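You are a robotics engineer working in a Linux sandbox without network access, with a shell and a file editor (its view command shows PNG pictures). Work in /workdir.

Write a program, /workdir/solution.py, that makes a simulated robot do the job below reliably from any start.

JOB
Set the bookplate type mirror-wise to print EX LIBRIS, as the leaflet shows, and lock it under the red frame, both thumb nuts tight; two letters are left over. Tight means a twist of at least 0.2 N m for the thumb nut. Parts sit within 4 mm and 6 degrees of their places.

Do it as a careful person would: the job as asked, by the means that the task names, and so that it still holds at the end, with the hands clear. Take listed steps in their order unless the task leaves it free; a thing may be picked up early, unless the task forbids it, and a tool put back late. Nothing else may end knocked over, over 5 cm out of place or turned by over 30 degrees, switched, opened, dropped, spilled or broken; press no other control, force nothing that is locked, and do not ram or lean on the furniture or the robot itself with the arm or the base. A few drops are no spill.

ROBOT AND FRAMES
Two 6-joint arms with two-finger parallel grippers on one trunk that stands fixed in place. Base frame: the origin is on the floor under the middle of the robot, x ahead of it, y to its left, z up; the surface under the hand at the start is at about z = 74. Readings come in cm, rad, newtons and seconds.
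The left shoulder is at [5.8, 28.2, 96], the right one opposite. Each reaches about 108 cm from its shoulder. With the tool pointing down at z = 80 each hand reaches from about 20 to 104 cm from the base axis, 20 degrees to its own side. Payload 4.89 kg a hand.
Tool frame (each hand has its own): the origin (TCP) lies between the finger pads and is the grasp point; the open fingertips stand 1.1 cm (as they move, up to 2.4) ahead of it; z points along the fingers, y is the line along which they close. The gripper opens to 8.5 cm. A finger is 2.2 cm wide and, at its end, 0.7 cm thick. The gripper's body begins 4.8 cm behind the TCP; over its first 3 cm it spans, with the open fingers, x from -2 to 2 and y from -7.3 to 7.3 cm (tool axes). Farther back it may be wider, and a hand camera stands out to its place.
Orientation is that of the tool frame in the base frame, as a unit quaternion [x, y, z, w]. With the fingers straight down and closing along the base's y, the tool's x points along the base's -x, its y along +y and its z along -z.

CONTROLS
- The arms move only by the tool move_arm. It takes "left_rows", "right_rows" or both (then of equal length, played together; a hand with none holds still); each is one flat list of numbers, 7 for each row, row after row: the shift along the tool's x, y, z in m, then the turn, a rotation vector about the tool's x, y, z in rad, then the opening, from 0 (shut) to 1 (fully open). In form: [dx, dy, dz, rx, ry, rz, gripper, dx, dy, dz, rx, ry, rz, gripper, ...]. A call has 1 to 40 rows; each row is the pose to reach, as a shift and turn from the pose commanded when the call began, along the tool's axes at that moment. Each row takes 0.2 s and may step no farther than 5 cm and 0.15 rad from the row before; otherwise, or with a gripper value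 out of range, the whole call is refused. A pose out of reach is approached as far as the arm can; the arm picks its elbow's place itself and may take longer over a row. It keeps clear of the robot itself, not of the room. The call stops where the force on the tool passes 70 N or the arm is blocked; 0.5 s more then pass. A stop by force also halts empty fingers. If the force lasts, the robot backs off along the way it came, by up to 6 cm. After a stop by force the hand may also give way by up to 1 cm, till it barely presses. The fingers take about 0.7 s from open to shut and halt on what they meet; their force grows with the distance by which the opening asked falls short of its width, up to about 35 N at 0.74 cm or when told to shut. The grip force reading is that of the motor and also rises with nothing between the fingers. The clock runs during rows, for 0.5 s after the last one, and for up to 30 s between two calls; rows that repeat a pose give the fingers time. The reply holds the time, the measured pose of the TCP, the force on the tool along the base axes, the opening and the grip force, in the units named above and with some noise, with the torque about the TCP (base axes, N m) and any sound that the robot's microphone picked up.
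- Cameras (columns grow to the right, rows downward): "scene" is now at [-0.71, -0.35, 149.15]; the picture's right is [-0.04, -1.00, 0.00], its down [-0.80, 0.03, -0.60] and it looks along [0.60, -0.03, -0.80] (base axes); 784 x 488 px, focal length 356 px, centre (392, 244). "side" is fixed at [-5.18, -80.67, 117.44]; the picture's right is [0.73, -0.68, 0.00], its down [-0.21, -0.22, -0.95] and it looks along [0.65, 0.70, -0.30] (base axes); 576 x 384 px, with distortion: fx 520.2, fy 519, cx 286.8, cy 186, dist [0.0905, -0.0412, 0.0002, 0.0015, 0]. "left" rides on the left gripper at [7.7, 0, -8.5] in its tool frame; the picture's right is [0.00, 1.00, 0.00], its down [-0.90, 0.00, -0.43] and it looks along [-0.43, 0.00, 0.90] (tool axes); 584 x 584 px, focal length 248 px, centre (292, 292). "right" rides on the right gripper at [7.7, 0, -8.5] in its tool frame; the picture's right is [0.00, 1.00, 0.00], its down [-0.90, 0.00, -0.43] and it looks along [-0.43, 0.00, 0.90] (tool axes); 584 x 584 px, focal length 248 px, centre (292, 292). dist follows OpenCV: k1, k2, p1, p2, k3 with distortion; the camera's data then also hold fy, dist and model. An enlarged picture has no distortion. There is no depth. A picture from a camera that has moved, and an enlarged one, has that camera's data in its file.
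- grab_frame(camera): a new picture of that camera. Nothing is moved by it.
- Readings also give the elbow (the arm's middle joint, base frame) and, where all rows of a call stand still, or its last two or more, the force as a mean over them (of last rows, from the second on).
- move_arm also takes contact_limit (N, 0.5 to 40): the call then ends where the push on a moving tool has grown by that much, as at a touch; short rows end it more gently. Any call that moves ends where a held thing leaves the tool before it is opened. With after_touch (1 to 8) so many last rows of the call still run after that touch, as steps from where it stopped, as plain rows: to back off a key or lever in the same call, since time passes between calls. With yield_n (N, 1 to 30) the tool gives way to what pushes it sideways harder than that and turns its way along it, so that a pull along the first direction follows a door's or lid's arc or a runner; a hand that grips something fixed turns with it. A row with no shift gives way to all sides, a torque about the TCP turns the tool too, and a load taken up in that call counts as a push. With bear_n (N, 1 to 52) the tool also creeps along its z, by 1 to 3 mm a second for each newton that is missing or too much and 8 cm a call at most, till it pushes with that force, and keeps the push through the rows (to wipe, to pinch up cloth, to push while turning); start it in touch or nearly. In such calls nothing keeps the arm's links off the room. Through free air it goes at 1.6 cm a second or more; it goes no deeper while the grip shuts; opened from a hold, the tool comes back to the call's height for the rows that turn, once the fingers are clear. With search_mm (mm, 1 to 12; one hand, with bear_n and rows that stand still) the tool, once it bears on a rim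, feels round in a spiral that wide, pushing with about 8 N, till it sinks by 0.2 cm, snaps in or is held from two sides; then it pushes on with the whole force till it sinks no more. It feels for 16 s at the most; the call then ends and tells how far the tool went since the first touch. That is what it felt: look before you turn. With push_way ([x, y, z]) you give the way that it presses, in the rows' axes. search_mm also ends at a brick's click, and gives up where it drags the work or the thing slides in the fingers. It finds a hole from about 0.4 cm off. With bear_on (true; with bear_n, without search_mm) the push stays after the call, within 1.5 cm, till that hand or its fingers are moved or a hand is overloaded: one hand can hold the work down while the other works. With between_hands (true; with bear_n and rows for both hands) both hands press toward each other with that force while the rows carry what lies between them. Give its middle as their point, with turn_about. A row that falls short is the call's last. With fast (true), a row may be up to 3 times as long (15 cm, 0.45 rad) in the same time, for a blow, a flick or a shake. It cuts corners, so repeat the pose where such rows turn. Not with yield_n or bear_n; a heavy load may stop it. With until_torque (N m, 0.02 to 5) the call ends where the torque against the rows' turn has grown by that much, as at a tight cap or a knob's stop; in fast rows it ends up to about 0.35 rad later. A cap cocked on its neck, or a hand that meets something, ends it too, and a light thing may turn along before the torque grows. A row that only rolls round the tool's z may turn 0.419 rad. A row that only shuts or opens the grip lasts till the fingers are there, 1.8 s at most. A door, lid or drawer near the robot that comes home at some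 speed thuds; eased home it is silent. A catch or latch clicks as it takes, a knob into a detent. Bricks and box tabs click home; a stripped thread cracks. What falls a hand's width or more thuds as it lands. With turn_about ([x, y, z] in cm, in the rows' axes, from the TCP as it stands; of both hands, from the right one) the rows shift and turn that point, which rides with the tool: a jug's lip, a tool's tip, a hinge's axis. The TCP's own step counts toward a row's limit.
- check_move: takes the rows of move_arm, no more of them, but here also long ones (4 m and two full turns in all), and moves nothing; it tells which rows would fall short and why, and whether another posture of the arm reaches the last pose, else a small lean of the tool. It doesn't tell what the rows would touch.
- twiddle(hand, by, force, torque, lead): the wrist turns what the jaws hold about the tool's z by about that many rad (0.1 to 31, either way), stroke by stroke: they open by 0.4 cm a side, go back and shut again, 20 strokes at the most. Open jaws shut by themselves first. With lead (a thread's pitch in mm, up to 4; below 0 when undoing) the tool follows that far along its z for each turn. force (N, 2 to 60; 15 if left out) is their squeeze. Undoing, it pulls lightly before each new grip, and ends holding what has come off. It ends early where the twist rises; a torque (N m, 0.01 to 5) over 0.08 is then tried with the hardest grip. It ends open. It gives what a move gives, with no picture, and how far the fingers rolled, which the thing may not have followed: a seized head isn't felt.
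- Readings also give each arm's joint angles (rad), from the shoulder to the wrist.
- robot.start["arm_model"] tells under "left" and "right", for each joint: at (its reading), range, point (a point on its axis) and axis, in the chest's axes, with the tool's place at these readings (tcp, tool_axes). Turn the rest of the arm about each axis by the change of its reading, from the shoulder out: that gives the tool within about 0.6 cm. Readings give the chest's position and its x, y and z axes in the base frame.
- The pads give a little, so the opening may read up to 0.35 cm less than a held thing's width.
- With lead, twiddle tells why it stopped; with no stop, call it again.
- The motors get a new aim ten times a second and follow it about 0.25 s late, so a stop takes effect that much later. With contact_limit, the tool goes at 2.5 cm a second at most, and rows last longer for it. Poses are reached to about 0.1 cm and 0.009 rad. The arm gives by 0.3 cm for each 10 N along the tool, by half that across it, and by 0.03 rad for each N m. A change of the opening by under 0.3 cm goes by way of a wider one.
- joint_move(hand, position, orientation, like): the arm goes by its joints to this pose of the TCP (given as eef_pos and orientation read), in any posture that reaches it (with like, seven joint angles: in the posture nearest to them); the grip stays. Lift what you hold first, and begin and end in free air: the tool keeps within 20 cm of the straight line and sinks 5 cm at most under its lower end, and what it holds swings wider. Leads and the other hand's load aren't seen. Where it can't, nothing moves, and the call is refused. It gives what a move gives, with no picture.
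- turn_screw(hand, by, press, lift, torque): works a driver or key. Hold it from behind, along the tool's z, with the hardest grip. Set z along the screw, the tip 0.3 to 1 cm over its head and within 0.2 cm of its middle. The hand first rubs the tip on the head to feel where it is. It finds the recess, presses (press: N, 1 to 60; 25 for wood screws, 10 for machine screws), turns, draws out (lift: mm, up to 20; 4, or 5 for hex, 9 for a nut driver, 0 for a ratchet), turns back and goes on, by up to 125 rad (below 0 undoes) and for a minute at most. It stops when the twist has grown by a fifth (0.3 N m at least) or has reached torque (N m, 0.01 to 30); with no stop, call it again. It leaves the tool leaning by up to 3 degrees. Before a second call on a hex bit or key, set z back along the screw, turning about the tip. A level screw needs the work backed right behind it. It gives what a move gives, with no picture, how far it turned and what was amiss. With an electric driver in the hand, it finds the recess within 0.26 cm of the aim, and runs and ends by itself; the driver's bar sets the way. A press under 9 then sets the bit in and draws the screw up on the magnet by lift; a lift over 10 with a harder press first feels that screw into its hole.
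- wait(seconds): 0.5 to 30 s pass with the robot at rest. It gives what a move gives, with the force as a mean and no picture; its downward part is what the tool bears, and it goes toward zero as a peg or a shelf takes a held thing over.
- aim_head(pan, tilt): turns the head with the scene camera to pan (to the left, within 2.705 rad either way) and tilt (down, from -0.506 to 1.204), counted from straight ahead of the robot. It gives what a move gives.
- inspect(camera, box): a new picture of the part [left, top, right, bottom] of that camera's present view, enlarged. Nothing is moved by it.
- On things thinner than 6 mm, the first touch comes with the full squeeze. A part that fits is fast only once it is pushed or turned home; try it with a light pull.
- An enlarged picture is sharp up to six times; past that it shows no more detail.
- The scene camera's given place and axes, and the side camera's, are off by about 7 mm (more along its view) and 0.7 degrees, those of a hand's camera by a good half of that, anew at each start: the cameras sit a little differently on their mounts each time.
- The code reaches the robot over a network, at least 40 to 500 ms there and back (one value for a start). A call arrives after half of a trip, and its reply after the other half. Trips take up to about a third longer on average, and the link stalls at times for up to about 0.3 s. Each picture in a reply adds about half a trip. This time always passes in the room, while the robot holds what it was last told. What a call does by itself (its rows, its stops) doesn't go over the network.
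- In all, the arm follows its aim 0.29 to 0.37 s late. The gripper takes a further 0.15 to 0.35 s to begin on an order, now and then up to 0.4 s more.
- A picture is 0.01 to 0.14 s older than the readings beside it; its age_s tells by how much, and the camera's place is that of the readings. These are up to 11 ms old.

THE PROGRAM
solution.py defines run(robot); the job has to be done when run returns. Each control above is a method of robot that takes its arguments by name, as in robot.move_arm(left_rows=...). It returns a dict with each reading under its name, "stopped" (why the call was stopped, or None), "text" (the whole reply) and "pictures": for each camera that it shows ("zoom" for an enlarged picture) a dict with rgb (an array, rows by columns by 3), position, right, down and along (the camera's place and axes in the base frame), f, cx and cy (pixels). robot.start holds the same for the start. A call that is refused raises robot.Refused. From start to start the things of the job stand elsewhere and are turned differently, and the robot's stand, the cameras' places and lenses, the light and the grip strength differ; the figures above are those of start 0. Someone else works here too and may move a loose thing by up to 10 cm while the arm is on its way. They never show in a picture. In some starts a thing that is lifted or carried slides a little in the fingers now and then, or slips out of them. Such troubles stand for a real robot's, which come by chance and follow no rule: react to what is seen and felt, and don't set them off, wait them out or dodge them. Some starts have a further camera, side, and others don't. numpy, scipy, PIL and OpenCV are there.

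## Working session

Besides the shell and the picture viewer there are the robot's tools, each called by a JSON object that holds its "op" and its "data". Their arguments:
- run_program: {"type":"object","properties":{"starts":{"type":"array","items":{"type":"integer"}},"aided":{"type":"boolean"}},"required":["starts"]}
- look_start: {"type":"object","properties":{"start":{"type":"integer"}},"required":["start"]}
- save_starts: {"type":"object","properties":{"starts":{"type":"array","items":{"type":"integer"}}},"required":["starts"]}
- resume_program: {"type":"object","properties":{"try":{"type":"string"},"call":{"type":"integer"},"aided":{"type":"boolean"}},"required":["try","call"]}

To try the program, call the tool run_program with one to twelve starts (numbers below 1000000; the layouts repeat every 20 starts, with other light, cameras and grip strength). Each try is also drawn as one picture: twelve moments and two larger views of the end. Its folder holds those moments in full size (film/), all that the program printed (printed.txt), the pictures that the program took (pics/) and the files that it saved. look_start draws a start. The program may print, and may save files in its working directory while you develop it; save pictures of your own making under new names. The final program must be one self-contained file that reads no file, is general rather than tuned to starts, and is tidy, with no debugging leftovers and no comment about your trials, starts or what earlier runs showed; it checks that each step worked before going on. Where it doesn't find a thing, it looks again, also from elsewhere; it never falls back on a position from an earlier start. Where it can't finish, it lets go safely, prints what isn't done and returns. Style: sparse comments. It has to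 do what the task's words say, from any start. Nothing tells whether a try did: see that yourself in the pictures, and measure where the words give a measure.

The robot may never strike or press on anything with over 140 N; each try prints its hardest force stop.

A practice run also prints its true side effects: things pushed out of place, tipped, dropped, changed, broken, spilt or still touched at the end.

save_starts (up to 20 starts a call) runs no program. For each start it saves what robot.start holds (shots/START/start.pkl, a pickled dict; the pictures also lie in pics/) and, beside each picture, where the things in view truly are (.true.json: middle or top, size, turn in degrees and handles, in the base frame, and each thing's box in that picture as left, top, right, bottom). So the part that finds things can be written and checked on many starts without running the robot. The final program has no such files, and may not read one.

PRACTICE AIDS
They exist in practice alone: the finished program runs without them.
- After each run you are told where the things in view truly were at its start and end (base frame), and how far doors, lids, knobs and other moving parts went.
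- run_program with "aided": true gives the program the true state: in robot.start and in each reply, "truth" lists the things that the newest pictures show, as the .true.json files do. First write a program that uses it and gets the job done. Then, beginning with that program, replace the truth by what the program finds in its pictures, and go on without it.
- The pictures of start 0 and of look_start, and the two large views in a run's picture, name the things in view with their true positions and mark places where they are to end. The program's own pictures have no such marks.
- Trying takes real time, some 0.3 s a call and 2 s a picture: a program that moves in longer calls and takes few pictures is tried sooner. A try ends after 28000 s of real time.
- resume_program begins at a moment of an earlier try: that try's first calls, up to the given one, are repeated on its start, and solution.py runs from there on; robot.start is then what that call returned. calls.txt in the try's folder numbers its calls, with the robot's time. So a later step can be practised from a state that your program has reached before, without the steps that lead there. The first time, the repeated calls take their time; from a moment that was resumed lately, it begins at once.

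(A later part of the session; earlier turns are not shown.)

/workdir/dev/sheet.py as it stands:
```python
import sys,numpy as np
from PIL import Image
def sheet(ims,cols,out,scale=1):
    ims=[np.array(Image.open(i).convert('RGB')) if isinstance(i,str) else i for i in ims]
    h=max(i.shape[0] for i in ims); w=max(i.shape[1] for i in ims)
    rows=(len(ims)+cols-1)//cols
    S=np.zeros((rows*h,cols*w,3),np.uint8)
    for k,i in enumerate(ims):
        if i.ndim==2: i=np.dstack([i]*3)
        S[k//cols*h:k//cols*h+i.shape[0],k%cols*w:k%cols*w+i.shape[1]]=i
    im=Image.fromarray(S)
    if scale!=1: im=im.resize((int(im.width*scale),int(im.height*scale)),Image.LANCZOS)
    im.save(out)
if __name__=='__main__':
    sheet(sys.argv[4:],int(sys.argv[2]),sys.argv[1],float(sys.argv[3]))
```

View /workdir/my/s.png

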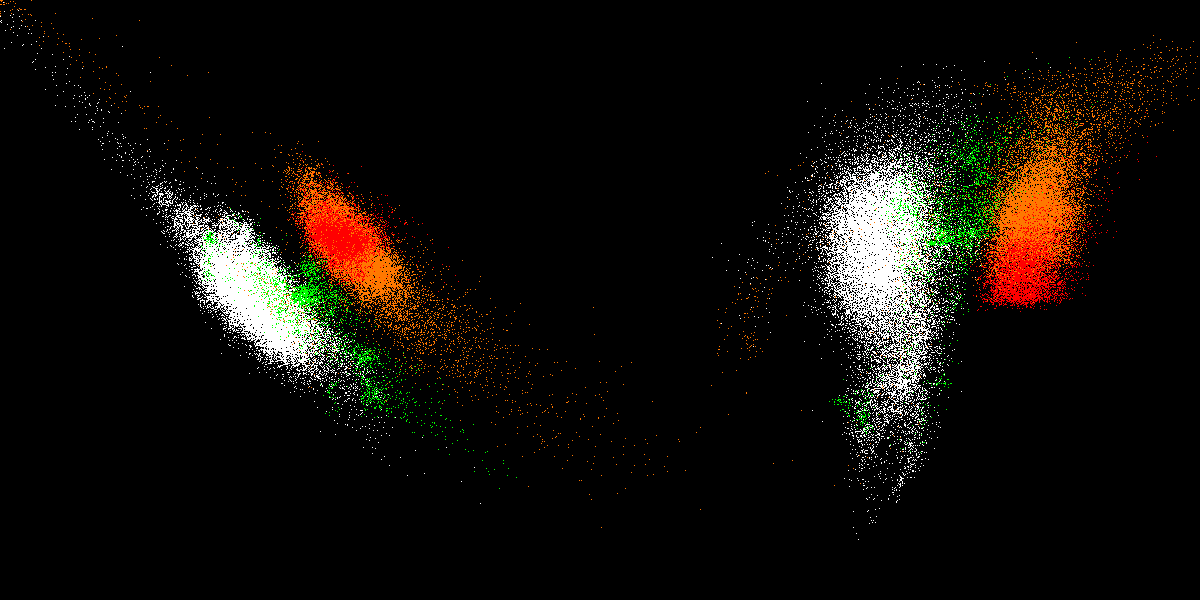

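```bash
cd /workdir; ls; ls dev dev/src; cat dev/src/1_model.py
```

```text
dev
my
pics
runs
shots
solution.py
start0
dev:
ba.py
base.py
bedfit.py
data.py
sheet.py
src
vis.py

dev/src:
1_model.py
2_vision.py
3_hand.py
"""Sets the bookplate type mirror-wise, lays the red frame over it and tightens both thumb nuts.

Lengths are in cm, angles in rad, poses are 4 x 4 matrices in the base frame. Things are found by
fitting drawn models of them to the pictures; each hand camera is first calibrated on the type bed.
"""
import itertools

import cv2
import numpy as np
from scipy.optimize import linear_sum_assignment
from scipy.spatial.transform import Rotation

inv, norm, PI = np.linalg.inv, np.linalg.norm, np.pi

TABLE = 74.0
LINE = "EX*LIBRIS"
SPARE = "FP"
WIDTH = {"E": 1.7, "X": 2.1, "*": 1.5, "L": 1.6, "I": 1.2, "B": 1.9, "R": 2.0, "S": 1.8, "F": 1.4, "P": 2.2}
SYMMETRIC = "X*IS"

# Measures of the bed: heights above the table, distances from its middle.
CHANNEL_FLOOR, BED_TOP, BOSS_TOP, STUD_TOP = 1.4, 2.1, 3.3, 5.1
CHANNEL_END, STUD = 7.56, 9.9


class Trouble(Exception):
    """A step did not work; it may be tried again."""


class GiveUp(Exception):
    """The job cannot be finished."""


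# ---------------------------------------------------------------- geometry

def pose(position=(0, 0, 0), turn=(0, 0, 0)):
    T = np.eye(4)
    T[:3, :3] = cv2.Rodrigues(np.array(turn, float))[0]
    T[:3, 3] = position
    return T


def spin(angle):
    return pose(turn=(0, 0, angle))


def shifted(T, offset):
    return pose(offset) @ T


def carry(T, points):
    return np.asarray(points, float) @ T[:3, :3].T + T[:3, 3]


def turn_of(T):
    return Rotation.from_matrix(T[:3, :3]).as_rotvec()


def heading(T):
    return np.arctan2(T[1, 0], T[0, 0])


def wrap(angle):
    return (angle + PI) % (2 * PI) - PI


def swing(a, b):
    """The shortest turn that takes direction a to direction b."""
    axis = np.cross(a, b)
    return axis / max(norm(axis), 1e-9) * np.arctan2(norm(axis), np.dot(a, b))


def box(x0, x1, y0, y1, z0, z1):
    low, high = np.array([x0, y0, z0], float), np.array([x1, y1, z1], float)
    return pose((low + high) / 2), (high - low) / 2


UP = np.array([0.0, 0.0, 1.0])
DOWN = pose(turn=(0, PI, 0))


# ---------------------------------------------------------------- models

WOOD, INK, BRASS, RED, BROWN, STEEL, PAPER, SHINY = range(1, 9)


def rectangle(x, y):
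    return np.array([(x, y), (-x, y), (-x, -y), (x, -y)], float)


def circle(radius, x=0.0, sides=14):
    a = np.arange(sides) * 2 * PI / sides
    return np.c_[x + radius * np.cos(a), radius * np.sin(a)]


def bowl(stem, left, top, bottom):
    a = np.linspace(0, PI, 9)
    arc = np.c_[0.1 + (left - 0.1) * np.sin(a), (top + bottom) / 2 + (top - bottom) / 2 * np.cos(a)]
    return [(stem, top), *arc, (stem, bottom)]


def glyph(letter):
    """The outline rings of a mirrored letter, from the middle lines of its strokes."""
    if letter == "*":
        half = np.array([(0.6, 0), (0.13, 0.16), (0, 0.88), (-0.13, 0.16)])
        return [np.r_[half, -half]]
    h, edge = 0.73, WIDTH[letter] / 2 - 0.2
    stem = [(edge - 0.15, 0.88), (edge - 0.15, -0.88)]
    curve = np.array([(-0.6, 0.43), (-0.35, 0.65), (0, h), (0.35, 0.65), (0.52, 0.5), (0.55, 0.35), (0.47, 0.19),
                      (0.28, 0.06)])
    strokes = {
        "E": [stem, [(edge, h), (-edge, h)], [(edge, 0), (-0.45, 0)], [(edge, -h), (-edge, -h)]],
        "F": [stem, [(edge, h), (-edge, h)], [(edge, 0), (-0.36, 0)]],
        "L": [stem, [(edge, -h), (-edge, -h)]],
        "I": [[(0, h), (0, -h)], [(0.3, h), (-0.3, h)], [(0.3, -h), (-0.3, -h)]],
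        "X": [[(0.73, 0.83), (-0.73, -0.83)], [(-0.73, 0.83), (0.73, -0.83)]],
        "B": [stem, bowl(edge, -0.61, h, 0), bowl(edge, -0.61, 0, -h)],
        "R": [stem, bowl(edge, -0.65, h, -0.03), [(0.07, -0.07), (-0.61, -0.79)]],
        "P": [stem, bowl(edge, -0.75, h, -0.12)],
        "S": [np.r_[curve, -curve[::-1]]],
    }[letter]
    canvas = np.zeros((177, 241), np.uint8)
    for stroke in strokes:
        points = np.array(stroke) * 100 + (120, 88)
            side = (b - a)[::-1] * (1, -1) * 15 / norm(b - a)
            cv2.fillConvexPoly(canvas, np.int32(np.round([a + side, b + side, b - side, a - side])), 1)
        for x, y in points[1:-1]:
            cv2.circle(canvas, (round(x), round(y)), 15, 1, -1)
    rings = cv2.findContours(canvas, cv2.RETR_LIST, cv2.CHAIN_APPROX_NONE)[0]
    return [(cv2.approxPolyDP(ring, 1.8, True)[::-1, 0] - (120, 88)) / 100 for ring in rings]


class Shape:
    """Prisms stacked along z, each (rings, bottom, top, colour), with the solid to the left of each ring."""

    def __init__(self, prisms, boxes=None, spacing=0.2):
        self.prisms, self.colours = prisms, [c for c in dict.fromkeys(p[3] for p in prisms) if c != SHINY]
        self.corners = np.array([(x, y, z) for rings, z0, z1, _ in prisms for x, y in rings[0] for z in (z0, z1)])
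        low, high = self.corners.min(0), self.corners.max(0)
        self.middle, self.radius = (low + high) / 2, norm(high - low) / 2
        self.boxes = boxes or [(pose(self.middle), (high - low) / 2)]
        edges = []
        for rings, z0, z1, colour in prisms:
            for ring in rings if colour != SHINY else []:
                sides = np.roll(ring, -1, 0) - ring
                out = np.c_[sides[:, 1], -sides[:, 0], 0 * sides[:, 0]] / norm(sides, axis=1)[:, None]
                for i, (corner, side) in enumerate(zip(ring, sides)):
                    for start, step, face in (((*corner, z0), (*side, 0), -UP), ((*corner, z1), (*side, 0), UP),
                                              ((*corner, z0), (0, 0, z1 - z0), out[i - 1])):
                        count = int(norm(step) / spacing + 0.4)
                        edges += [(*(start + np.array(step) * (k + 0.5) / count), *(step / norm(step)), *out[i], *face,
                                   colour) for k in range(count)]
        self.points, self.tangents, self.face_a, self.face_b, colour = np.split(np.array(edges), [3, 6, 9, 12], 1)
        self.edge_colour = colour[:, 0].astype(int)


def block_shape(letter):
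    w = WIDTH[letter] / 2
    return Shape([([rectangle(w, 1.3)], 0, 1.9, WOOD), ([rectangle(w, 1.05)], 1.9, 2.7, WOOD),
                  (glyph(letter), 2.7, 2.9, INK)])


LEAN = pose(turn=(PI / 2 - 0.47, 0, 0))
SHAPES = {letter: block_shape(letter) for letter in WIDTH}
SHAPES.update(
    nut=Shape([([circle(0.8)], 0, 0.5, BRASS), ([circle(1.39)], 0.5, 1.5, BRASS)]),
    frame=Shape([([rectangle(11.4, 2.5), rectangle(7.65, 1.1)[::-1], circle(0.37, STUD)[::-1],
                   circle(0.37, -STUD)[::-1]], 0, 0.6, RED)], spacing=0.3),
    bed=Shape([([rectangle(11.6, 3.5)], 0.28, BED_TOP, STEEL)]
              + [([circle(0.95, x)], BED_TOP, BOSS_TOP, SHINY) for x in (STUD, -STUD)]
              + [([circle(0.4, x)], BOSS_TOP, STUD_TOP, SHINY) for x in (STUD, -STUD)],
              [box(-11.6, 11.6, -3.5, 3.5, 0, BED_TOP)]
              + [box(x - r, x + r, -r, r, 0, top) for x in (STUD, -STUD) for r, top in ((0.9, BOSS_TOP), (0.3, STUD_TOP))],
              spacing=0.35),
    board=Shape([([rectangle(14, 6.5)], 0, 0.8, BROWN)],
                [box(-14, 14, -6.5, 6.5, 0, 0.8)]
                + [box(-13, 13, y - 0.2, y + 0.2, 0, 1.1) for y in (-5.25, -1.75, 1.75, 5.25)], spacing=0.4),
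    rest=Shape([([rectangle(12, 7)], 0, 0.8, BROWN)],
               [box(-12, 12, -7, 7, 0, 0.8)] + [box(x - 0.5, x + 0.5, -0.8, 6.8, 0, 2) for x in (-4.7, 4.7)],
               spacing=0.4),
    leaflet=Shape([([rectangle(21, 14.85) + (0, 14.85)], -0.3, 0, PAPER)], [box(-21, 21, 0, 29.7, -12, 0)], spacing=0.6),
)


class Thing:
    def __init__(self, kind, T):
        self.kind, self.T = kind, T
        self.score, self.scores = 0.0, {}

    @property
    def shape(self):
        return SHAPES[self.kind]

    @property
    def centre(self):
        return carry(self.T, self.shape.middle)

    @property
    def bottom(self):
        return carry(self.T, self.shape.corners)[:, 2].min()

    @property
    def tilt(self):
        return np.arccos(np.clip(self.T[2, 2], -1, 1))


def resting(kind, turn, place, level):
    """A thing turned by the given pose, with its middle over the place and its lowest point on the level."""
    thing = Thing(kind, turn.copy())
    thing.T[:3, 3] += np.r_[place[:2] - thing.centre[:2], level - thing.bottom]
    return thing
```

```bash
cd /workdir; cat dev/src/2_vision.py
```

```text
# ---------------------------------------------------------------- vision

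class Camera:
    def __init__(self):
        self.fix, self.white, self.calibrated = np.eye(4), None, False


def lens(picture):
    return np.array([[picture["f"], 0, picture["cx"] - 0.5], [0, picture["f"], picture["cy"] - 0.5], [0, 0, 1]])


def mount_of(picture):
    turn = Rotation.from_matrix(np.array([picture[axis] for axis in ("right", "down", "along")]).T)
    return pose(picture["position"], turn.as_rotvec())


def colour_evidence(rgb, white):
    """For each colour a map that is positive where the picture shows it and negative where not."""
    light = cv2.GaussianBlur(rgb.astype(np.float32), (0, 0), 0.7) / white.astype(np.float32)
    r, g, b = cv2.split(np.log(light + 0.015))
    red, yellow, value, grey = r - g, g - b, (r + g + b) / 3, light.mean(2)
    warm = (red + yellow - 0.24) / 0.08
    pale = (0.12 + 0.5 * yellow + 0.05 * value - red) / 0.02

    def all_of(*terms):
        return np.clip(np.minimum.reduce(terms), -1, 1)

    return {WOOD: all_of(warm, pale, (0.55 - yellow) / 0.08, (value + 1.3) / 0.15),
            INK: all_of(1 - warm, (-0.85 - value) / 0.15),
            BRASS: all_of((yellow - 0.5) / 0.1, (0.45 - red) / 0.06),
            RED: all_of((red - 0.45) / 0.08, (0.35 - yellow) / 0.08),
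            BROWN: all_of(warm, -pale, (0.5 - red) / 0.06),
            STEEL: (0.72 - grey) / 0.2 - 2 * np.clip(warm + 1, 0, 2),
            PAPER: 6 * (cv2.morphologyEx(grey, cv2.MORPH_CLOSE, np.ones((5, 5))) - 1)}


class View:
    """Colour evidence with the camera that took it. Pixels that are not `seen` count for nothing."""

    def __init__(self, camera, mount, K, evidence, seen, turn=np.eye(4)):
        self.camera, self.mount, self.K, self.evidence, self.seen, self.turn = camera, mount, K, evidence, seen, turn

    @property
    def T(self):
        return self.mount @ self.camera.fix @ self.turn

    def project(self, points, T=np.eye(4)):
        local = carry(inv(self.T) @ T, points) @ self.K.T
        return local[..., :2] / np.maximum(local[..., 2:], 0.5)

    def scale(self, point):
        return self.K[0, 0] / max(carry(inv(self.T), point)[2], 0.5)

    def ground(self, pixel, level):
        T = self.T
        ray = T[:3, :3] @ inv(self.K) @ np.r_[pixel, 1]
        return T[:3, 3] + ray * (level - T[2, 3]) / min(ray[2], -1e-3)

    def shows(self, points):
        return sample(self.seen, self.project(points)[None])[0] > 0.9

    def cut(self, point, radius, scale):
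        """The square round a point as seen looking straight down, at so many pixels a cm."""
        x, y, z = point
        K, R, size = overhead(self.T, (x - radius, x + radius, y - radius, y + radius), z, scale)
        H = K @ R.T @ inv(self.K)
        window = (int(self.scale(point) / scale) // 2 * 2 + 1,) * 2

        def warp(image):
            return cv2.warpPerspective(cv2.blur(image, window), H, size)

        turn = self.turn.copy()
        turn[:3, :3] = turn[:3, :3] @ R
        return View(self.camera, self.mount, K, {c: warp(e) for c, e in self.evidence.items()}, warp(self.seen), turn)

    def without(self, things):
        seen = self.seen.copy()
        for thing in things:
            labels = np.zeros(seen.shape, np.uint8)
            draw(thing, self, labels)
            seen[cv2.dilate(labels, np.ones((3, 3))) > 0] = 0
        return View(self.camera, self.mount, self.K, self.evidence, seen, self.turn)


def overhead(eye, area, level, scale):
    """Lens, turn and picture size for a camera at the eye that looks straight down on a level area."""
    (x0, x1, y0, y1), (x, y, z) = area, eye[:3, 3]
    f = scale * (z - level)
    K = np.array([[f, 0, scale * (y1 - y)], [0, f, scale * (x1 - x)], [0, 0, 1]])
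    return K, eye[:3, :3].T @ [[0, -1, 0], [-1, 0, 0], [0, 0, -1]], (int(scale * (y1 - y0)), int(scale * (x1 - x0)))


def sample(image, pixels):
    return cv2.remap(image, pixels.astype(np.float32), None, cv2.INTER_LINEAR)


def view_of(camera, picture, mount=None):
    rgb = picture["rgb"]
    return View(camera, mount_of(picture) if mount is None else mount, lens(picture),
                colour_evidence(rgb, camera.white), np.ones(rgb.shape[:2], np.float32))


def table_colour(rgb):
    pixels = cv2.resize(rgb, None, fx=0.25, fy=0.25, interpolation=cv2.INTER_AREA).reshape(-1, 3).astype(float)
    pixels = pixels[np.ptp(pixels, axis=1) < 0.25 * pixels.max(1)]
    return np.median(pixels[pixels.sum(1) > 0.75 * np.percentile(pixels.sum(1), 85)], axis=0)


WORK_AREA = (30, 100, -62, 70)


def table_map(camera, pictures, scale):
    """Scene pictures joined into the one that the same camera would take looking straight down."""
    mount = mount_of(pictures[0])
    turn = np.eye(4)
    K, turn[:3, :3], size = overhead(mount, WORK_AREA, TABLE, scale)
    rgb, seen = np.zeros((*size[::-1], 3), np.uint8), np.zeros(size[::-1], np.float32)
    for picture in pictures:
        H = K @ turn[:3, :3].T @ inv(lens(picture))
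        inside = cv2.warpPerspective(np.ones(picture["rgb"].shape[:2], np.float32), H, size) > 0.999
        rgb[inside] = cv2.warpPerspective(picture["rgb"], H, size, flags=cv2.INTER_CUBIC,
                                          borderMode=cv2.BORDER_REPLICATE)[inside]
        seen[inside] = 1
    if camera.white is None:
        camera.white = table_colour(rgb)
    return View(camera, mount, K, colour_evidence(rgb, camera.white), seen, turn)


def draw(thing, view, labels, origin=(0, 0)):
    to_camera = inv(view.T) @ thing.T
    P = view.K @ to_camera[:3]
    eye = inv(to_camera)[2, 3]

    def pixels(ring, z):
        u = ring @ P[:, :2].T + (z * P[:, 2] + P[:, 3])
        return ((u[:, :2] / np.maximum(u[:, 2:], 0.5) - origin) * 16).astype(np.int32)

    for rings, z0, z1, colour in sorted(thing.shape.prisms, key=lambda p: -max(p[1] - eye, eye - p[2])):
        if colour in (INK, RED):
            depth = np.abs(pixels(rings[0], z0) - pixels(rings[0], z1)).max() / 16
            for z in np.linspace(z0, z1, min(int(depth / 1.5) + 2, 10)):
                cv2.fillPoly(labels, [pixels(ring, z) for ring in rings], colour, shift=4)
        else:
            hull = cv2.convexHull(np.concatenate([pixels(rings[0], z0), pixels(rings[0], z1)]))
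            cv2.fillConvexPoly(labels, hull, colour, shift=4)


def portrait(thing, view, rim=5):
    """The thing's colours as the view would show them, and the pixel of the portrait's corner."""
    corners = np.clip(view.project(thing.shape.corners, thing.T), -20, np.add(view.seen.shape[::-1], 20))
    origin = np.floor(corners.min(0)).astype(int) - rim
    labels = np.zeros((np.ceil(corners.max(0)).astype(int) + rim + 1 - origin)[::-1], np.uint8)
    draw(thing, view, labels, origin)
    return labels, origin


def pattern(thing, view):
    """Weights for the thing's colours: positive on it, negative in a rim round it."""
    labels, origin = portrait(thing, view)
    weights = np.dstack([labels == colour for colour in thing.shape.colours]).astype(np.float32)
    width, weight = (11, 1.0) if thing.kind == "bed" else (5, 0.5)
    weights[..., 0] -= weight * ((cv2.dilate(labels, np.ones((width, width))) > 0) & (labels == 0))
    return weights, origin


def agreement(thing, view):
    """The area in cm2 by which the view bears the thing out, and the most that it could be."""
    weights, origin = pattern(thing, view)
    grid = np.dstack(np.meshgrid(*[o + np.arange(n) for o, n in zip(origin, weights.shape[1::-1])]))
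    weights *= sample(view.seen, grid)[..., None] / view.scale(thing.centre) ** 2
    evidence = np.dstack([sample(view.evidence[colour], grid) for colour in thing.shape.colours])
    return np.array([(weights * np.clip(evidence, -1, 1)).sum(), np.abs(weights).sum()])


def slide(guesses, view, reach):
    """Moves each guess to the place within reach that matches best; returns the guesses, best first."""
    margin = int(reach * view.scale(guesses[0].centre)) + 1
    border = margin + 30
    evidence = np.dstack([view.evidence[colour] * view.seen for colour in guesses[0].shape.colours])
    evidence = np.pad(np.clip(evidence, -1, 1), ((border, border), (border, border), (0, 0)))
    for guess in guesses:
        weights, (x, y) = pattern(guess, view)
        x, y = x + border - margin, y + border - margin
        part = evidence[y:y + weights.shape[0] + 2 * margin, x:x + weights.shape[1] + 2 * margin]
        _, guess.score, _, step = cv2.minMaxLoc(cv2.matchTemplate(part, weights, cv2.TM_CCORR))
        centre = guess.centre
        guess.T = shifted(guess.T, view.ground(view.project(centre) + step - margin, centre[2]) - centre)
    return sorted(guesses, key=lambda guess: -guess.score)


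def edge_marks(thing, view, span):
    """Points of the thing's outlines, their normals in the picture and where the picture has the edge."""
    shape = thing.shape
    sight = carry(inv(thing.T), view.T[:3, 3]) - shape.points
    keep = (sight * shape.face_a).sum(1) * (sight * shape.face_b).sum(1) < 0
    points, colour = shape.points[keep], shape.edge_colour[keep]
    at = view.project(points, thing.T)
    along = view.project(points + 0.01 * shape.tangents[keep], thing.T) - at
    out = view.project(points + 0.01 * (shape.face_a + shape.face_b)[keep], thing.T) - at
    normal = along[:, ::-1] * (1, -1) / (norm(along, axis=1)[:, None] + 1e-9)
    normal *= np.sign((normal * out).sum(1))[:, None]

    labels, origin = portrait(thing, view)
    probes = (at - origin)[:, None] + normal[:, None] * np.array([-1.2, 2.2])[:, None]
    inside, outside = cv2.remap(labels, probes.astype(np.float32), None, cv2.INTER_NEAREST).T
    step = max(span * view.scale(thing.centre) / 6, 0.6)
    line = at[:, None] + normal[:, None] * (step * np.arange(-8, 9))[:, None]
    profile = np.zeros(line.shape[:2], np.float32)
    for c in shape.colours:
        profile += sample(view.evidence[c], line) * ((inside == c) * 1.0 - (outside == c))[:, None]
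    drop = profile[:, :-4] + 2 * profile[:, 1:-3] - 2 * profile[:, 3:-1] - profile[:, 4:]
    peak = (drop * (1 - (np.arange(-6, 7) / 10) ** 2)).argmax(1)
    before, top, after = (drop[np.arange(len(at)), np.clip(peak + k, 0, 12)] for k in (-1, 0, 1))
    offset = step * (peak - 6 + np.clip(0.5 * (after - before) / (np.abs(2 * top - before - after) + 1e-6), -1, 1))
    expected = (inside == colour) & (outside != colour) & (outside != SHINY)
    expected &= sample(view.seen, line[:, 4:-4]).min(1) > 0.9
    found = expected & (top > 0.6) & (peak > 0) & (peak < 12)
    return points[found], normal[found], (at + normal * offset[:, None])[found], normal[expected].T @ normal[expected]


def flat(thing, height=1e-3):
    """The freedom of a thing that rests on one of its faces: it may shift, and turn about the vertical."""
    upright = np.abs(thing.T[2, :3]) > 0.7
    return np.r_[np.where(upright, height, 2), np.where(upright, 0.5, 1e-5)]


FREE = np.array([1, 1, 1, 0.3, 0.3, 0.3])
FIXED = np.full(6, 1e-5)
MOUNT_PLAY = np.array([0.7, 0.7, 0.7, 0.012, 0.012, 0.012])


def fit(things, freedom, views, spans, camera=None):
    """Moves the things, and the camera on its mount if one is given, till their outlines lie on the edges seen.

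    Returns for each thing and view the share of the outline that was found, in the direction worst off.
    """
    stiffness = 1 / np.concatenate([*freedom, MOUNT_PLAY if camera else FIXED]) ** 2
    moved = np.zeros(len(stiffness))
    if camera:
        moved[-6:] = np.r_[camera.fix[:3, 3], turn_of(camera.fix)]
    for span in spans:
        marks = [(k, view, *edge_marks(thing, view, span)) for k, thing in enumerate(things) for view in views]
        for _ in range(2):
            H, gradient, shares = np.diag(stiffness), -stiffness * moved, []
            for k, view, points, normal, found, expected in marks:
                T, eye = things[k].T, view.T
                world = carry(T, points)
                depth = carry(inv(eye), world)[:, 2]
                at = view.project(world)
                miss = ((found - at) * normal).sum(1) * depth / view.K[0, 0]
                pull = np.c_[normal, -((at - view.K[:2, 2]) * normal).sum(1) / view.K[0, 0]] @ eye[:3, :3].T
                J = np.zeros((len(points), len(moved)))
                for column, frame, sign in ((6 * k, T, 1), (len(moved) - 6, view.mount @ view.camera.fix, -1)):
                    J[:, column:column + 3] = sign * pull @ frame[:3, :3]
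                    J[:, column + 3:column + 6] = sign * np.cross(world - frame[:3, 3], pull) @ frame[:3, :3]
                noise = np.maximum(span / 5, 0.5 * depth / view.K[0, 0])
                weight = 1 / (noise ** 2 + miss ** 2) / 4
                H += (J.T * weight) @ J
                gradient += J.T @ (weight * miss)
                good = normal[np.abs(miss) < 0.06 + depth / view.K[0, 0]]
                shares.append(np.linalg.eigvals(np.linalg.solve(expected + np.eye(2), good.T @ good)).real.min())
            change = np.linalg.solve(H, gradient)
            moved += change
            for thing, twist in zip(things, change.reshape(-1, 6)):
                thing.T = thing.T @ pose(twist[:3], twist[3:])
            if camera:
                camera.fix = camera.fix @ pose(change[-6:-3], change[-3:])
    return np.reshape(shares, (len(things), len(views)))


def find_flat(kind, view, levels, near=(65, 4), reach=60):
    """The best match for a long flat thing, or None."""
    part = view.cut(np.r_[near[:2], TABLE], reach + 16, 2.5)
    guesses = [resting(kind, spin(a), np.array(near, float), z) for a in np.arange(0, PI, PI / 36) for z in levels]
    thing = slide(guesses, part, reach)[0]
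    fit([thing], [flat(thing)], [view], (2, 1.2, 0.6, 0.4))
    support, most = agreement(thing, view)
    return thing if support > 0.5 * most else None


def find_leaflet(view):
    """The leaflet is the bright card that leans back behind the work, roughly facing the robot."""
    t = np.linspace(-0.95, 0.95, 14)
    rim = np.r_[np.c_[t * 21, 0 * t], np.c_[t * 21, 0 * t + 29.7], np.c_[0 * t + 21, 14.85 * (1 + t)],
                np.c_[0 * t - 21, 14.85 * (1 + t)]]
    out = np.repeat([(0, -1), (0, 1), (1, 0), (-1, 0)], len(t), axis=0)
    probes = np.c_[np.r_[rim - 0.8 * out, rim + 0.8 * out], np.zeros(2 * len(rim))]
    places = np.array([(x, y, TABLE) for x in np.arange(55, 105, 1.2) for y in np.arange(-40, 40, 0.8)])
    best = -np.inf, None
    for angle in np.radians(np.arange(-114, -65, 4)):
        turn = spin(angle) @ LEAN
        inside, outside = np.split(sample(view.evidence[PAPER], view.project(places[:, None] + carry(turn, probes))), 2, 1)
        scores = np.clip(inside - outside, -0.6, 0.6).mean(1)
        if scores.max() > best[0]:
            best = scores.max(), Thing("leaflet", shifted(turn, places[scores.argmax()]))
    return best


FACES = [np.eye(4), pose(turn=(0, PI / 2, 0)), pose(turn=(0, -PI / 2, 0)), pose(turn=(PI / 2, 0, 0)),
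         pose(turn=(-PI / 2, 0, 0)), DOWN]


def guesses_at(colour, place, level, faces):
    angles = np.arange(0, 2 * PI, PI / 10)
    if colour == BRASS:
        turns = [face for face in faces if face[2, 2] ** 2 > 0.5]
        turns += [spin(a) @ face for a in angles for face in faces if face[2, 0] > 0.5]
        return [resting("nut", turn, place, level) for turn in turns]
    return [resting(letter, spin(a) @ face, place, level) for letter in WIDTH for face in faces
            for a in angles[:10 if letter in SYMMETRIC and face[2, 2] ** 2 > 0.5 else None]
            if letter not in SYMMETRIC or face[2, :2].sum() > -0.5]


def recognise(colour, place, level, views):
    """The block or nut that best explains the views round a place, with a score for each kind."""
    coarse = views[0].cut(place, 4.5, 12)
    fine = [view.cut(place, 4.5, 24) for view in views]
    tried = []
    for faces in (FACES[:1], FACES[1:]):
        ranked = slide(guesses_at(colour, place, level, faces), coarse, 1.4)
        leaders = {guess.kind: guess for guess in ranked[::-1]}
        for guess in {id(g): g for g in ranked[:6] + list(leaders.values())}.values():
            fit([guess], [flat(guess, 0.5 if len(views) > 1 else 0.02)], fine, (0.6, 0.35, 0.2))
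            tried.append(judged(guess, fine))
        if max(guess.quality for guess in tried) > 0.88:
            break
    tried.sort(key=lambda guess: -guess.score)
    for guess in tried[:6]:
        leaning = Thing(guess.kind, guess.T)
        fit([leaning], [FREE * ((1, 1, 1, 1, 1, 1) if len(views) > 1 else (0.3, 0.3, 0.3, 1, 1, 1))], fine,
            (0.6, 0.45, 0.3, 0.2))
        leaning = judged(leaning, fine)
        leaning.score -= 0.25
        tried.append(leaning)
    best = max(tried, key=lambda guess: guess.score)
    best.scores = {guess.kind: guess.score - best.score for guess in sorted(tried, key=lambda guess: guess.score)}
    return best


def judged(thing, views):
    support, most = np.mean([agreement(thing, view) for view in views], axis=0)
    thing.score, thing.quality = support, support / max(most, 2.0)
    return thing


def blobs(view, colour, least):
    """Where the view shows patches of a colour of at least so many cm2, largest first, as pixels."""
    mask = (view.evidence[colour] > 0.2) & (view.seen > 0.9)
    mask = cv2.morphologyEx(mask.astype(np.uint8), cv2.MORPH_OPEN, np.ones((3, 3)))
    if colour == WOOD:
        mask |= cv2.morphologyEx(mask, cv2.MORPH_CLOSE, np.ones((7, 7))) & (view.evidence[INK] > -0.5)
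    count, labels, stats, middles = cv2.connectedComponentsWithStats(mask)
    found = []
    for k in sorted(range(1, count), key=lambda k: -stats[k, cv2.CC_STAT_AREA]):
        area = stats[k, cv2.CC_STAT_AREA] / view.scale(view.ground(middles[k], TABLE + 1.5)) ** 2
        if area > least:
            pixels = np.argwhere(labels == k)[:, ::-1].astype(np.float32)
            parts = min(int(area / 15) + 1, 4)
            found += list(cv2.kmeans(pixels, parts, None, (3, 20, 0.1), 2, cv2.KMEANS_PP_CENTERS)[2])
    return found
```

```bash
cd /workdir; cat dev/src/3_hand.py; cat dev/vis.py; cat dev/data.py
```

```text
# ---------------------------------------------------------------- the hand's body

EYE = np.array([7.69, 0, -8.5])
FULL_OPENING = 8.5


def fingertip(opening):
    """How far the fingertips stand ahead of the TCP."""
    return -3.28 + np.sqrt(5.7 ** 2 - (opening / 2 - 0.6) ** 2)


def finger_balls(opening):
    """Balls (x, y, z, radius) in the tool frame that cover both fingers."""
    y, z = opening / 2, fingertip(opening)
    balls = [(x, y + dy, z, 0) for x in (-1.1, 0, 1.1) for dy in (0, 0.7)]
    balls += [(x, y + 0.35, z - dz, 0.35) for x in (-0.75, 0, 0.75) for dz in (0.4, 1, 1.6, 2.2, 2.8, 3.4)]
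    balls += [(x, y + 0.85, z - dz, 0.55) for x in (-0.4, 0.4) for dz in (1.3, 2, 2.7, 3.4)]
    balls += [(x, y + dy, z - dz, r) for x in (-0.55, 0.55)
              for dy, dz, r in ((1.1, 4.3, 0.9), (2.4, 4.9, 0.9), (3.2, 6.3, 1.0), (3.9, 8.2, 1.1))]
    balls += [(x, 0.7 * y + 0.9, -3.6, 0.9) for x in (-1.1, 1.1)]
    balls = np.array(balls, float)
    return np.r_[balls, balls * (1, -1, 1, 1)]


BODY_BALLS = np.array([(0, y, -6.9, 2.1) for y in (-3.6, -1.2, 1.2, 3.6)]
                      + [(0, 0, z, 4.4) for z in (-11.5, -15, -19)] + [(0, 0, -24, 5.6)]
                      + [(-4.6, y, z, 2.2) for y in (-1, 1) for z in (-10, -12)], float)
EYE_BALLS = np.array([(8.6, y, -10, 2.4) for y in (-0.7, 0.7)], float)


def hand_balls(opening):
    return np.r_[finger_balls(opening), BODY_BALLS, EYE_BALLS]


def hidden_by_hand(rays, opening):
    """Which rays from the hand's camera, in tool axes, meet the hand itself."""
    balls = np.r_[finger_balls(opening), BODY_BALLS]
    centres = balls[:, :3] - EYE
    along = rays / norm(rays, axis=-1, keepdims=True) @ centres.T
    return ((along > 0) & ((centres ** 2).sum(1) - along ** 2 < (balls[:, 3] + 0.25) ** 2)).any(-1)


def hand_view(camera, picture, tool, opening):
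    mount = mount_of(picture)
    mount[:3, 3] = carry(tool, EYE)
    view = view_of(camera, picture, mount)
    rows, columns = view.seen.shape
    pixels = np.dstack([*np.meshgrid(np.linspace(0, columns, 146), np.linspace(0, rows, 146)), np.ones((146, 146))])
    rays = pixels @ (tool[:3, :3].T @ view.T[:3, :3] @ inv(view.K)).T
    view.seen = 1 - cv2.resize(hidden_by_hand(rays, opening).astype(np.float32), (columns, rows))
    return view


import sys; sys.path.insert(0,'/workdir/dev')
from data import *
import time,json
exec(open('/workdir/dev/src/1_model.py').read()+open('/workdir/dev/src/2_vision.py').read()+open('/workdir/dev/src/3_hand.py').read())
def hand_mount(d):
    M=mount_of(d); p,R=d['tool']; M[:3,3]=p+R@[7.69,0,-8.5]; return M
def overlay(rgb,view,things,col=(0,255,0)):
    im=np.ascontiguousarray(rgb.copy())
    for t in things:
        lab=np.zeros(im.shape[:2],np.uint8); draw(t,view,lab)
        e=(cv2.morphologyEx(lab,cv2.MORPH_GRADIENT,np.array([[0,1,0],[1,1,0],[0,0,0]],np.uint8))>0); im[e]=col
    return im
def evim(view):
    e=view.evidence; p=lambda c:np.clip(e[c],0,1)[...,None]
    return np.clip((p(WOOD)*np.array([255,255,255])+p(INK)*np.array([0,0,200])+p(BRASS)*np.array([255,220,0])+p(RED)*np.array([255,0,0])+p(BROWN)*np.array([120,60,0])+p(STEEL)*np.array([0,90,0])+30)*(0.3+0.7*view.seen[...,None]),0,255).astype(np.uint8)
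def truth(L,name):
    for d in L:
        for t in d.get('truth') or []:
            if t['name']==name: return t
def calib(L,cam,verbose=True,tags=('cal',),start=None):
    ds=[d for d in L if d['tag'] in tags]
    cam.white=table_colour(ds[0]['rgb'])
    vs=[hv(cam,d) for d in ds]
    tr=truth(L,'type bed')
    bed=find_flat('bed',vs[0],[TABLE],near=np.array(tr['centre'])+[1.5,-1,0],reach=6)
    bed.T[2,3]=74
    sh=fit([bed],[flat(bed)],vs,(1.8,1.4,1,0.6,0.3,0.15,0.1),cam)
    if verbose: print('cal',bed.T[:3,3]-[*tr['centre'][:2],74],round(np.degrees(wrap(2*(heading(bed.T)-np.radians(tr['yaw'])))/2),2),cam.fix[:3,3],turn_of(cam.fix),sh[0])
    return bed,vs
LET={'letter %s block'%c.lower():c for c in 'EXLIBRSFP'}; LET['star block']='*'; LET['thumb nut']='nut'
def true_thing(t):
    k=LET[t['name']]; return Thing(k,pose([*t['centre'][:2],round((t['foot_top_z'][0]-74)/0.8)*0.8+74],(0,0,np.radians(t['yaw']))))
def prepare(s,verbose=True):
    L=load(s); left=Camera(); t0=time.time(); bed,vs=calib(L,left,verbose)
    sc=Camera(); m=table_map(sc,[L[0]],4); full=view_of(sc,L[0]); _,lf=find_leaflet(full)
    M=table_map(sc,[d for d in L if d['tag']=='tile'],14).without([lf])
    b2=find_flat('bed',M,[TABLE]); fr=find_flat('frame',M,[TABLE+2]); bo=find_flat('board',M,[TABLE]); re=find_flat('rest',M.without([bo,fr]),[TABLE])
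    if bed.T[:3,0]@b2.T[:3,0]<0: b2.T=b2.T@spin(PI)
    C=bed.T@inv(b2.T); C[2,3]=0
    for t,z in((fr,76),(bo,74),(re,74)): t.T=C@t.T; t.T[2,3]=z
    sc.fix=inv(M.mount)@C@M.mount
    sh=fit([bed],[FIXED],[M],(0.6,0.4,0.3,0.2,0.1,0.1),sc)
    for t in(fr,bo,re): fit([t],[flat(t)],[M],(1.5,.8,.4))
    _,lf=find_leaflet(full)
    if verbose:
        print(' scene',sc.fix[:3,3],turn_of(sc.fix),sh[:,0],[t.centre[:2]-truth(L,n)['centre'][:2] for n,t in(('locking frame',fr),('type board',bo),('frame rest',re))])
        tr=truth(L,'bookplate leaflet'); print(' leaf',lf.T[:3,3]-tr['centre'],np.degrees(heading(lf.T))-tr['yaw'],time.time()-t0)
    return L,left,sc,M,dict(bed=bed,frame=fr,board=bo,rest=re,leaflet=lf),vs

def tool_of(d):
    T=np.eye(4); T[:3,3]=d['tool'][0]; T[:3,:3]=d['tool'][1]; return T
def hv(cam,d): return hand_view(cam,d,tool_of(d),d['width'])

def true_list(L):
    out=[]
    for d in L[:7]:
        for t in d['truth']:
            if t['name'] in LET and not any(t['name']==o['name'] and norm(np.array(t['centre'])-o['centre'])<1 for o in out): out.append(t)
    return out
def level_at(W,p):
    for k in('board','rest'):
        q=carry(inv(W[k].T),p)
        if (np.abs(q[:2])<W[k].shape.corners.max(0)[:2]).all(): return TABLE+0.8
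    return TABLE
def show(t,T):
    tr=min(T,key=lambda o:norm(np.array(o['centre'])-t.centre)); k=LET[tr['name']]
    sym=2 if k in SYMMETRIC else 1
    sc=sorted(t.scores.items(),key=lambda kv:-kv[1])
    return '%s%s/%s tilt %3.0f/%3d err %s yaw %4.0f q %.2f next %s'%('  ' if k==t.kind else '!!',t.kind,k,np.degrees(t.tilt),tr['tilt'],(t.centre-tr['centre']-[0,0,0.04]).round(2),np.degrees(wrap(sym*(heading(t.T)-np.radians(tr['yaw'])))/sym),t.quality,[(a,round(float(b),2)) for a,b in sc[1:2]])
import pickle,glob,numpy as np,cv2,sys
np.set_printoptions(suppress=True,precision=3,linewidth=200)
sys.path.insert(0,'/workdir/dev')
from sheet import sheet
def load(s,run='*'): return pickle.load(open(sorted(glob.glob(f'/workdir/runs/{run}_start{s}/log.pkl'))[-1],'rb'))
```

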